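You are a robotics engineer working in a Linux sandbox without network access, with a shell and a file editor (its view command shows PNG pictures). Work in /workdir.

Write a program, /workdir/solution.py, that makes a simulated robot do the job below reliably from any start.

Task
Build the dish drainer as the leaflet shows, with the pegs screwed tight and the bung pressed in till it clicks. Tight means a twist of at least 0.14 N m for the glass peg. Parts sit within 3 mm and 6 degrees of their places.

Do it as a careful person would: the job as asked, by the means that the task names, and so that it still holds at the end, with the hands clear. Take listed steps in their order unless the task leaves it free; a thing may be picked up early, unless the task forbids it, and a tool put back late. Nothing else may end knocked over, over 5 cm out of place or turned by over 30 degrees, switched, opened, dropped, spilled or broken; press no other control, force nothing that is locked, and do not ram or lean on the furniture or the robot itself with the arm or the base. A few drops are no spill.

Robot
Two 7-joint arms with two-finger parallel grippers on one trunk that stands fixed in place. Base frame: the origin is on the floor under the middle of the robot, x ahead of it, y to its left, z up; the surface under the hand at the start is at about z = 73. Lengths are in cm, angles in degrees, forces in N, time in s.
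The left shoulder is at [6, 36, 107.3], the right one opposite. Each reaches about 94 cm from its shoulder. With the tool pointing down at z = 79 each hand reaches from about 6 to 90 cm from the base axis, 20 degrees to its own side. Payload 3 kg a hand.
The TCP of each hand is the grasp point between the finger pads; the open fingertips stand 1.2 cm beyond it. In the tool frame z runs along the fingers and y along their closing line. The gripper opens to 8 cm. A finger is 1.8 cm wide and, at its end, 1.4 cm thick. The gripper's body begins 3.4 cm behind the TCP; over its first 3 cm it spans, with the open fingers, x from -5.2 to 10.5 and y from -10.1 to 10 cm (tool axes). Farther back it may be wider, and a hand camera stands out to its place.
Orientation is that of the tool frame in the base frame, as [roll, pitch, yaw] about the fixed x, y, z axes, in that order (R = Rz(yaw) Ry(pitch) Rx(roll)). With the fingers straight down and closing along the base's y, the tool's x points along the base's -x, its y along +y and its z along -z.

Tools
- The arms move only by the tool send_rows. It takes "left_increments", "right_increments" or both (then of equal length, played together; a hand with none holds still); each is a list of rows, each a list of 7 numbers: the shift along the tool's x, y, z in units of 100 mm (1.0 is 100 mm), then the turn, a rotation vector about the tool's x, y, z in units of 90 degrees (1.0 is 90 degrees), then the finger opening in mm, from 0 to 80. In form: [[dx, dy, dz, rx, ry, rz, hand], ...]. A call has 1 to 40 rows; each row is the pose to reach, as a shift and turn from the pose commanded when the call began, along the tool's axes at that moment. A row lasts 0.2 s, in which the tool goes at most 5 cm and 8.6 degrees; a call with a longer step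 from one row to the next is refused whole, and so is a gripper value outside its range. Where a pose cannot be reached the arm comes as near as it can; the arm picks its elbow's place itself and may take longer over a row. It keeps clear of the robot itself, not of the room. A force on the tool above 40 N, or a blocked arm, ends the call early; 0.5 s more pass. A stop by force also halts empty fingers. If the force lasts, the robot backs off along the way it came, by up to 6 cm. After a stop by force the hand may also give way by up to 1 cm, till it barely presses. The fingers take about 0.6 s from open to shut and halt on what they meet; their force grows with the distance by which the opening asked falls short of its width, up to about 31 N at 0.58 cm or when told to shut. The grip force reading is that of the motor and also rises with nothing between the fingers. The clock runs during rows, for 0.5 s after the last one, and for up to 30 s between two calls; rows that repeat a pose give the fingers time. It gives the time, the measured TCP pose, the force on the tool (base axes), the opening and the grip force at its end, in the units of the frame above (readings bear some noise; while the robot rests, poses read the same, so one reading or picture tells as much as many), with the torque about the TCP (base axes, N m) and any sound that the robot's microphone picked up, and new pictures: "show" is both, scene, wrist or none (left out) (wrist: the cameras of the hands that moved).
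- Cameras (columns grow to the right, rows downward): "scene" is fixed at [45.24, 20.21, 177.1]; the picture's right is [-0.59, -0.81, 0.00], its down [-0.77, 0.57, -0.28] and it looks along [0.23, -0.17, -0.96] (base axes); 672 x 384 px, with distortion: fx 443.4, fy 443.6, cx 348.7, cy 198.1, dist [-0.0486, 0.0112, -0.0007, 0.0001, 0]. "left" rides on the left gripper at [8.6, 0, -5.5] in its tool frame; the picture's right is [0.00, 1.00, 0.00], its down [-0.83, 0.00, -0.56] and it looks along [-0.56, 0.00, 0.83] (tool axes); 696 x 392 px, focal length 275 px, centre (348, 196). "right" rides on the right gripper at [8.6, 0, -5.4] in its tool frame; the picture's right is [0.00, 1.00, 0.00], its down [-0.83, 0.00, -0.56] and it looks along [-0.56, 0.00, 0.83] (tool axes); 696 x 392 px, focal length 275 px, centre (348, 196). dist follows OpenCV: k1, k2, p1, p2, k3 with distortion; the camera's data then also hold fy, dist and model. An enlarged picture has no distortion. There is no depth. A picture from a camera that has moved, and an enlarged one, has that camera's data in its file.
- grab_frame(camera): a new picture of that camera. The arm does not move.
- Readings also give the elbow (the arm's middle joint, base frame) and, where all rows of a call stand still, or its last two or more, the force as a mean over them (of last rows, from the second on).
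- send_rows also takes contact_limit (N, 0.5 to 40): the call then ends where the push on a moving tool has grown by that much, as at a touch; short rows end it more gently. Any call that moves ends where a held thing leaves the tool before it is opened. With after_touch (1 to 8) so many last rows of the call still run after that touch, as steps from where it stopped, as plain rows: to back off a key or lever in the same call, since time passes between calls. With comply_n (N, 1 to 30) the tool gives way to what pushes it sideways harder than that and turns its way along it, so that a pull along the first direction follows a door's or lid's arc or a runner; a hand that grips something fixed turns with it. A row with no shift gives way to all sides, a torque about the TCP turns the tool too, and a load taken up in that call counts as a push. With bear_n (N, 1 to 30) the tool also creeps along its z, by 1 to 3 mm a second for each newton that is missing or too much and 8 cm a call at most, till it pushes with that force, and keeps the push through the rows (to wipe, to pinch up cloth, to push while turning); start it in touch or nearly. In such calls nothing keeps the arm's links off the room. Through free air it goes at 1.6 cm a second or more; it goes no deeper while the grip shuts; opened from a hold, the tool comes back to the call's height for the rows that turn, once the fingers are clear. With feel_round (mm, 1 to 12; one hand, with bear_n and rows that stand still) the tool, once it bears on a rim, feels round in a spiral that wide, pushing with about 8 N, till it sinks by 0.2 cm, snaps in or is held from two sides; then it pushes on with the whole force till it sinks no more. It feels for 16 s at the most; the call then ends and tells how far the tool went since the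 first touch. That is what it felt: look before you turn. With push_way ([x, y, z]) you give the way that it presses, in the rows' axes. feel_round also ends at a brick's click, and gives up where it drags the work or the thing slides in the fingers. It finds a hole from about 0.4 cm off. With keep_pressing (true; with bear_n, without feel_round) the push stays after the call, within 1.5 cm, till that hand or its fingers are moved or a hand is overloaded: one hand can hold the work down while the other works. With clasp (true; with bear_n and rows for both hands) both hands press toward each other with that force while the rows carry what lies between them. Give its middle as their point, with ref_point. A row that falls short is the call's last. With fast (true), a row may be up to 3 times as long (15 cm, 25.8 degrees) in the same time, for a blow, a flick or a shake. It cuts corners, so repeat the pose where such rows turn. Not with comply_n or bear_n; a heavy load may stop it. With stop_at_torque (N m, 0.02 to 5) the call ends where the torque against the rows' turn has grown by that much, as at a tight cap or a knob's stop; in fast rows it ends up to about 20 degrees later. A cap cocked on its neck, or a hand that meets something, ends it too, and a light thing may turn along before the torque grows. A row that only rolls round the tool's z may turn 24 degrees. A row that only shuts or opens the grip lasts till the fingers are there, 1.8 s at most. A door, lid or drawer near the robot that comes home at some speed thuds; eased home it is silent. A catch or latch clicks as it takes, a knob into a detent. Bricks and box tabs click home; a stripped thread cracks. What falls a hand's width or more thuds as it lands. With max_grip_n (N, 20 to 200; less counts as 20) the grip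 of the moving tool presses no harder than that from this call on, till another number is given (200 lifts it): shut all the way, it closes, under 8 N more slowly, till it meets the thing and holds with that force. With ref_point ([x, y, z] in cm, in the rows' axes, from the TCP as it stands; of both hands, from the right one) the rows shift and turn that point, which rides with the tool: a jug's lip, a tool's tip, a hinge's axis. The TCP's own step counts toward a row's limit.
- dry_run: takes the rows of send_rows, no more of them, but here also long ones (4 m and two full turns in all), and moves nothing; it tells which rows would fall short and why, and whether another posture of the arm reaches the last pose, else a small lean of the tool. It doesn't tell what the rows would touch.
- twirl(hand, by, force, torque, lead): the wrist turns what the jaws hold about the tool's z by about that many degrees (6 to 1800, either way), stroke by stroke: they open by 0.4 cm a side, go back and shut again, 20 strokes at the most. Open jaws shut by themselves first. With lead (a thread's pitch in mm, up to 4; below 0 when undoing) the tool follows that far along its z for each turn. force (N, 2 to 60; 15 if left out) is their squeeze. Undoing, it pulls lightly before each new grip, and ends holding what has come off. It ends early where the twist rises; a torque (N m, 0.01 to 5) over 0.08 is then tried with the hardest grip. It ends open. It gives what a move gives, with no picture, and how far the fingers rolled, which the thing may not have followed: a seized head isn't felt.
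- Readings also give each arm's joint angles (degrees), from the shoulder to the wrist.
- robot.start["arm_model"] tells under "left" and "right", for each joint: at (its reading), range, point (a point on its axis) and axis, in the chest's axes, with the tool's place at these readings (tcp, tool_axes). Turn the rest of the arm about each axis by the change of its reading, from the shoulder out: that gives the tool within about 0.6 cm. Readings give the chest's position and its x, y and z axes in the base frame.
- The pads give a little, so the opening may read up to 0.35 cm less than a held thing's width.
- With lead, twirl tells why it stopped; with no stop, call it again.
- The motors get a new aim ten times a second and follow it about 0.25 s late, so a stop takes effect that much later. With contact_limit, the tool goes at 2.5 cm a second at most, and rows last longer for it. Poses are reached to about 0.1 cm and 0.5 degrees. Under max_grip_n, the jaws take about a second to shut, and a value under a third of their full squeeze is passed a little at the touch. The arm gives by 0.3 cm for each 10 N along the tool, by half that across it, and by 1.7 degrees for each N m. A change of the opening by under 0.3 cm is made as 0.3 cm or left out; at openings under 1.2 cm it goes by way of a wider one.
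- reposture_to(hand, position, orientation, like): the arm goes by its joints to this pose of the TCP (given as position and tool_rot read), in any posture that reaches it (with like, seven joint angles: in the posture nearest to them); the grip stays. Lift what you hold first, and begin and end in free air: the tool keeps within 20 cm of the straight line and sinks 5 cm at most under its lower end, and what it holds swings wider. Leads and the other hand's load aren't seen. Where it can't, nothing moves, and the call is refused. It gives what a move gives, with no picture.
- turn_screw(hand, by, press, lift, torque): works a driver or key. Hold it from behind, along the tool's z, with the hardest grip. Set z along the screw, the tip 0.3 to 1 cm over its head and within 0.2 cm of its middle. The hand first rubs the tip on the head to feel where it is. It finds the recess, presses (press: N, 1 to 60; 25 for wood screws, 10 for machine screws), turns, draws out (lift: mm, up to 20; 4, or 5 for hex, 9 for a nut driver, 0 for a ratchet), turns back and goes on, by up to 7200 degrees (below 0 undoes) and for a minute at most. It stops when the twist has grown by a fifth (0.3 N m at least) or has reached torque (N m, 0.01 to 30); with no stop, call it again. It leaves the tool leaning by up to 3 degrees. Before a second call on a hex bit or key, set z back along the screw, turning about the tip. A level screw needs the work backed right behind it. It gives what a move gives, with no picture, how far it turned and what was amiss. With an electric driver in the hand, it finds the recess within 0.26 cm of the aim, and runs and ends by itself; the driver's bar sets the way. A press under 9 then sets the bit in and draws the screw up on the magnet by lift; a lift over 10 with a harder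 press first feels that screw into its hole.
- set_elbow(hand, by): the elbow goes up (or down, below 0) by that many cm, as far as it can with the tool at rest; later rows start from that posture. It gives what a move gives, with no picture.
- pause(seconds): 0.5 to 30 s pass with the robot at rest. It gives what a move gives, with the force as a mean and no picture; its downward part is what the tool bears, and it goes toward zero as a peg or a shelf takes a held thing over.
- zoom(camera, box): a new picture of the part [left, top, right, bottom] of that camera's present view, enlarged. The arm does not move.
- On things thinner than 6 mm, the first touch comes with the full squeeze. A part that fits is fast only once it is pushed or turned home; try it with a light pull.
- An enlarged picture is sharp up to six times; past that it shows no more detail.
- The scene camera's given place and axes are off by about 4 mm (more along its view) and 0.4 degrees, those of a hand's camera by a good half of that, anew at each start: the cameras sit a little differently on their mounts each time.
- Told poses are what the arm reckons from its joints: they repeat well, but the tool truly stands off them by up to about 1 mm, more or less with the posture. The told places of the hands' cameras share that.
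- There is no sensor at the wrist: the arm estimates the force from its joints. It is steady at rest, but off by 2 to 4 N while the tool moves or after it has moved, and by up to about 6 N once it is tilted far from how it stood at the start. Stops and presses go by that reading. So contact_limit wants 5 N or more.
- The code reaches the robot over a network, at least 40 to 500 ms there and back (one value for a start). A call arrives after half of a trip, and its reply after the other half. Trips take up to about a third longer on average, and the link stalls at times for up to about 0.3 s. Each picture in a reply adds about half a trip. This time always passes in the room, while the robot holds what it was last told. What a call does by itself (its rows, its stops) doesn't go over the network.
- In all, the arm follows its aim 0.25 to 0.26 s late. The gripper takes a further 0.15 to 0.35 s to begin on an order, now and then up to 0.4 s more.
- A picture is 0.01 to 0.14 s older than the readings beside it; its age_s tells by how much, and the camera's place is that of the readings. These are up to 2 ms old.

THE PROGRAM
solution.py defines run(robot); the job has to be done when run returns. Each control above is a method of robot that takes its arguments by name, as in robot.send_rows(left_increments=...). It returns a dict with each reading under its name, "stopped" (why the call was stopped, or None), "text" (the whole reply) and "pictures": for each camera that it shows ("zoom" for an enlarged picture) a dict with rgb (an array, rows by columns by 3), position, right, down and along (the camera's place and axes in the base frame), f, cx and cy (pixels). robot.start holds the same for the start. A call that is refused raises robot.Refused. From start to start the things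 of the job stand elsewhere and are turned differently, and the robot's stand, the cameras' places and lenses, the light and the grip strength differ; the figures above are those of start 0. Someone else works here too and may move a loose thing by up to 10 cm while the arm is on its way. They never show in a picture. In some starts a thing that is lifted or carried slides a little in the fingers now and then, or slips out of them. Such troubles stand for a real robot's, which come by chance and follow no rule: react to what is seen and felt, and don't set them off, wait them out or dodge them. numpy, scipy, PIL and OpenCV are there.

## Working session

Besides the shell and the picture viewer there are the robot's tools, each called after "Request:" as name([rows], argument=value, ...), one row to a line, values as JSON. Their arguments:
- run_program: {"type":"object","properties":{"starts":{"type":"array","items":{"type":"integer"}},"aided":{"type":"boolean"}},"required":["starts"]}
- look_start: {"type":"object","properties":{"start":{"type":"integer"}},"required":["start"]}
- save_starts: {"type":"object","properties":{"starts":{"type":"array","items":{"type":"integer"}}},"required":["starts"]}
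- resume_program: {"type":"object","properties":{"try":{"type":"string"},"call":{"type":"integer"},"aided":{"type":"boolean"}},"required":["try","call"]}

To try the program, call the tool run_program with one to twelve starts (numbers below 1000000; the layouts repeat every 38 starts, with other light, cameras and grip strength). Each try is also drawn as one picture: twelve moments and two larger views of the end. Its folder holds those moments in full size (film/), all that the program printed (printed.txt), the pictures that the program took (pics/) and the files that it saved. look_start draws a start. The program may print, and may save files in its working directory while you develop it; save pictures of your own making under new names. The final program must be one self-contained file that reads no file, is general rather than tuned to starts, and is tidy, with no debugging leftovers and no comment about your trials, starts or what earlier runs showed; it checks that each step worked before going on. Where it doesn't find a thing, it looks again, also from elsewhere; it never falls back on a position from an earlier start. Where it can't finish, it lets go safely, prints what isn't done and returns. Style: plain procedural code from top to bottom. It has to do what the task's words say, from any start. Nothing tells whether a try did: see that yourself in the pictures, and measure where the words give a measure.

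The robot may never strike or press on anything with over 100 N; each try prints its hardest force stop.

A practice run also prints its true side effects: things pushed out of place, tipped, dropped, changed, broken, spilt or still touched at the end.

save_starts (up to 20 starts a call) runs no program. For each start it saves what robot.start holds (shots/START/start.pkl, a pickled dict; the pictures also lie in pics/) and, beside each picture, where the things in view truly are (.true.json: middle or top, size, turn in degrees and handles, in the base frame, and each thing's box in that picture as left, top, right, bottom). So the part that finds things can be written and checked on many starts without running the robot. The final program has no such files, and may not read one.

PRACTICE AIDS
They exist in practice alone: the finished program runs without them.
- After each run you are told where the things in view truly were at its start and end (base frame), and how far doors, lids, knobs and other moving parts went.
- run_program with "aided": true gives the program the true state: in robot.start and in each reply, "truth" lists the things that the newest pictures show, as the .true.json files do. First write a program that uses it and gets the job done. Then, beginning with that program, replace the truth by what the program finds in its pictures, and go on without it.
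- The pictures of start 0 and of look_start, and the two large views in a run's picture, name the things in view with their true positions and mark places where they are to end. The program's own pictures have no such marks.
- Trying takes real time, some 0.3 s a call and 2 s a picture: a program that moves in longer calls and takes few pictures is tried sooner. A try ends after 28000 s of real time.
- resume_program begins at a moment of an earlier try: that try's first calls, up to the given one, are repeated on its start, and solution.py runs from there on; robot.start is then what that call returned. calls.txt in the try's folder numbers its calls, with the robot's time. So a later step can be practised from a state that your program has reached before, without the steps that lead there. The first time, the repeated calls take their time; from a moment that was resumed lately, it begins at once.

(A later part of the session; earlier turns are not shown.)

View /workdir/v/a.png

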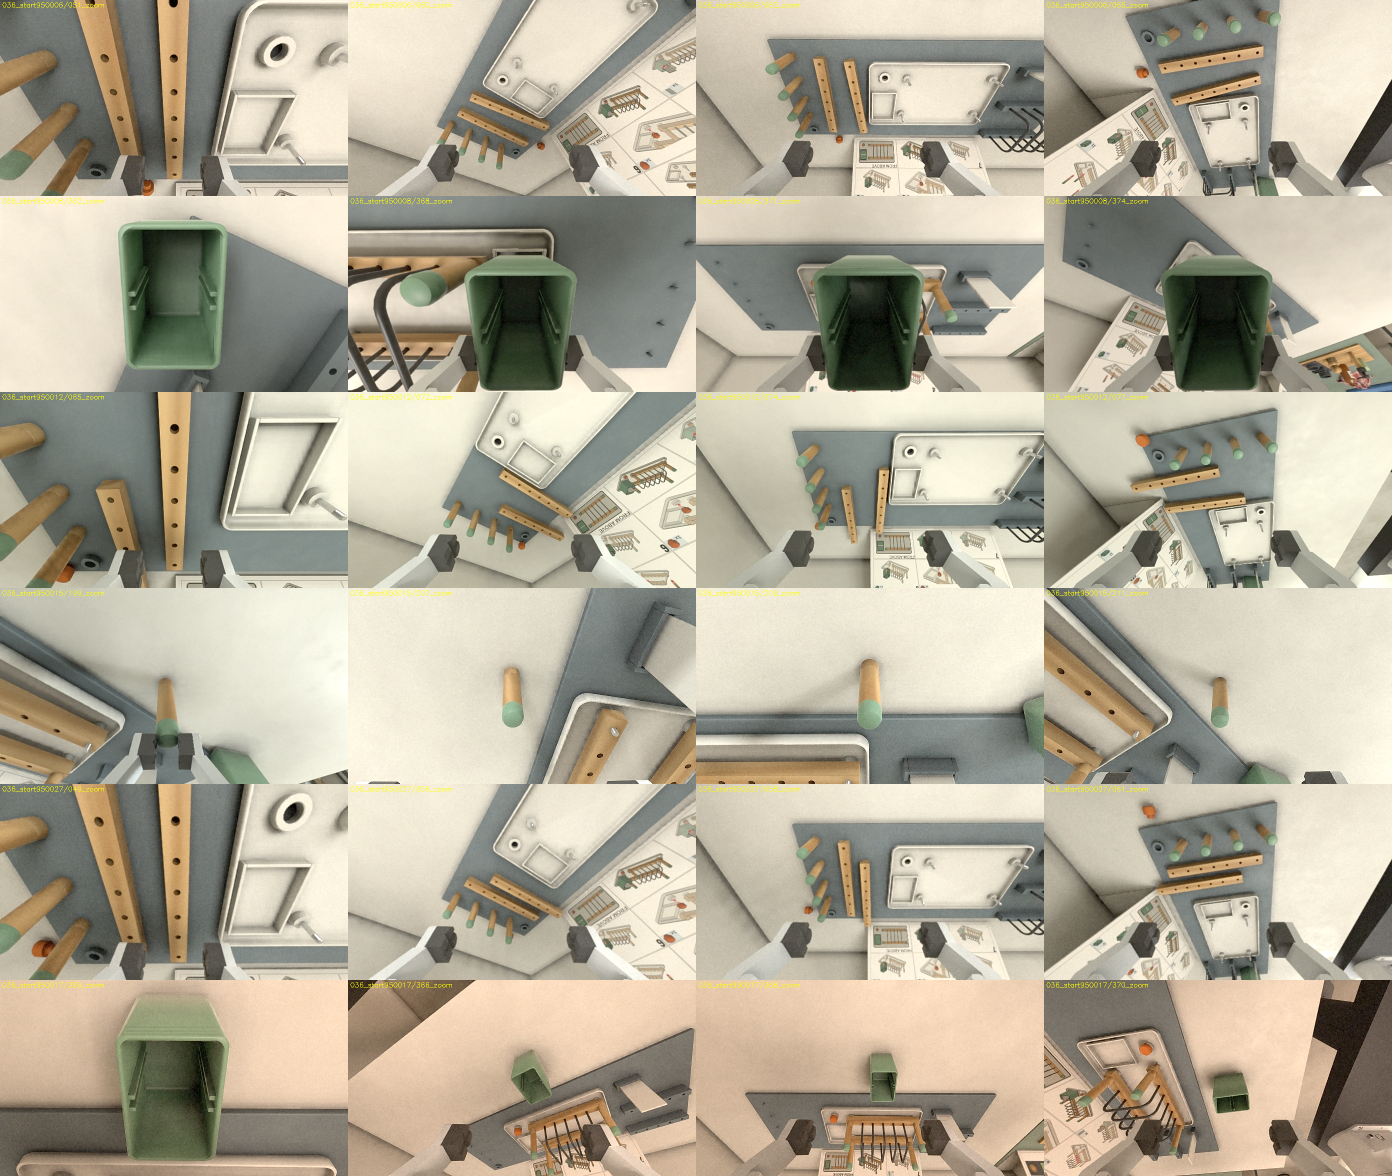

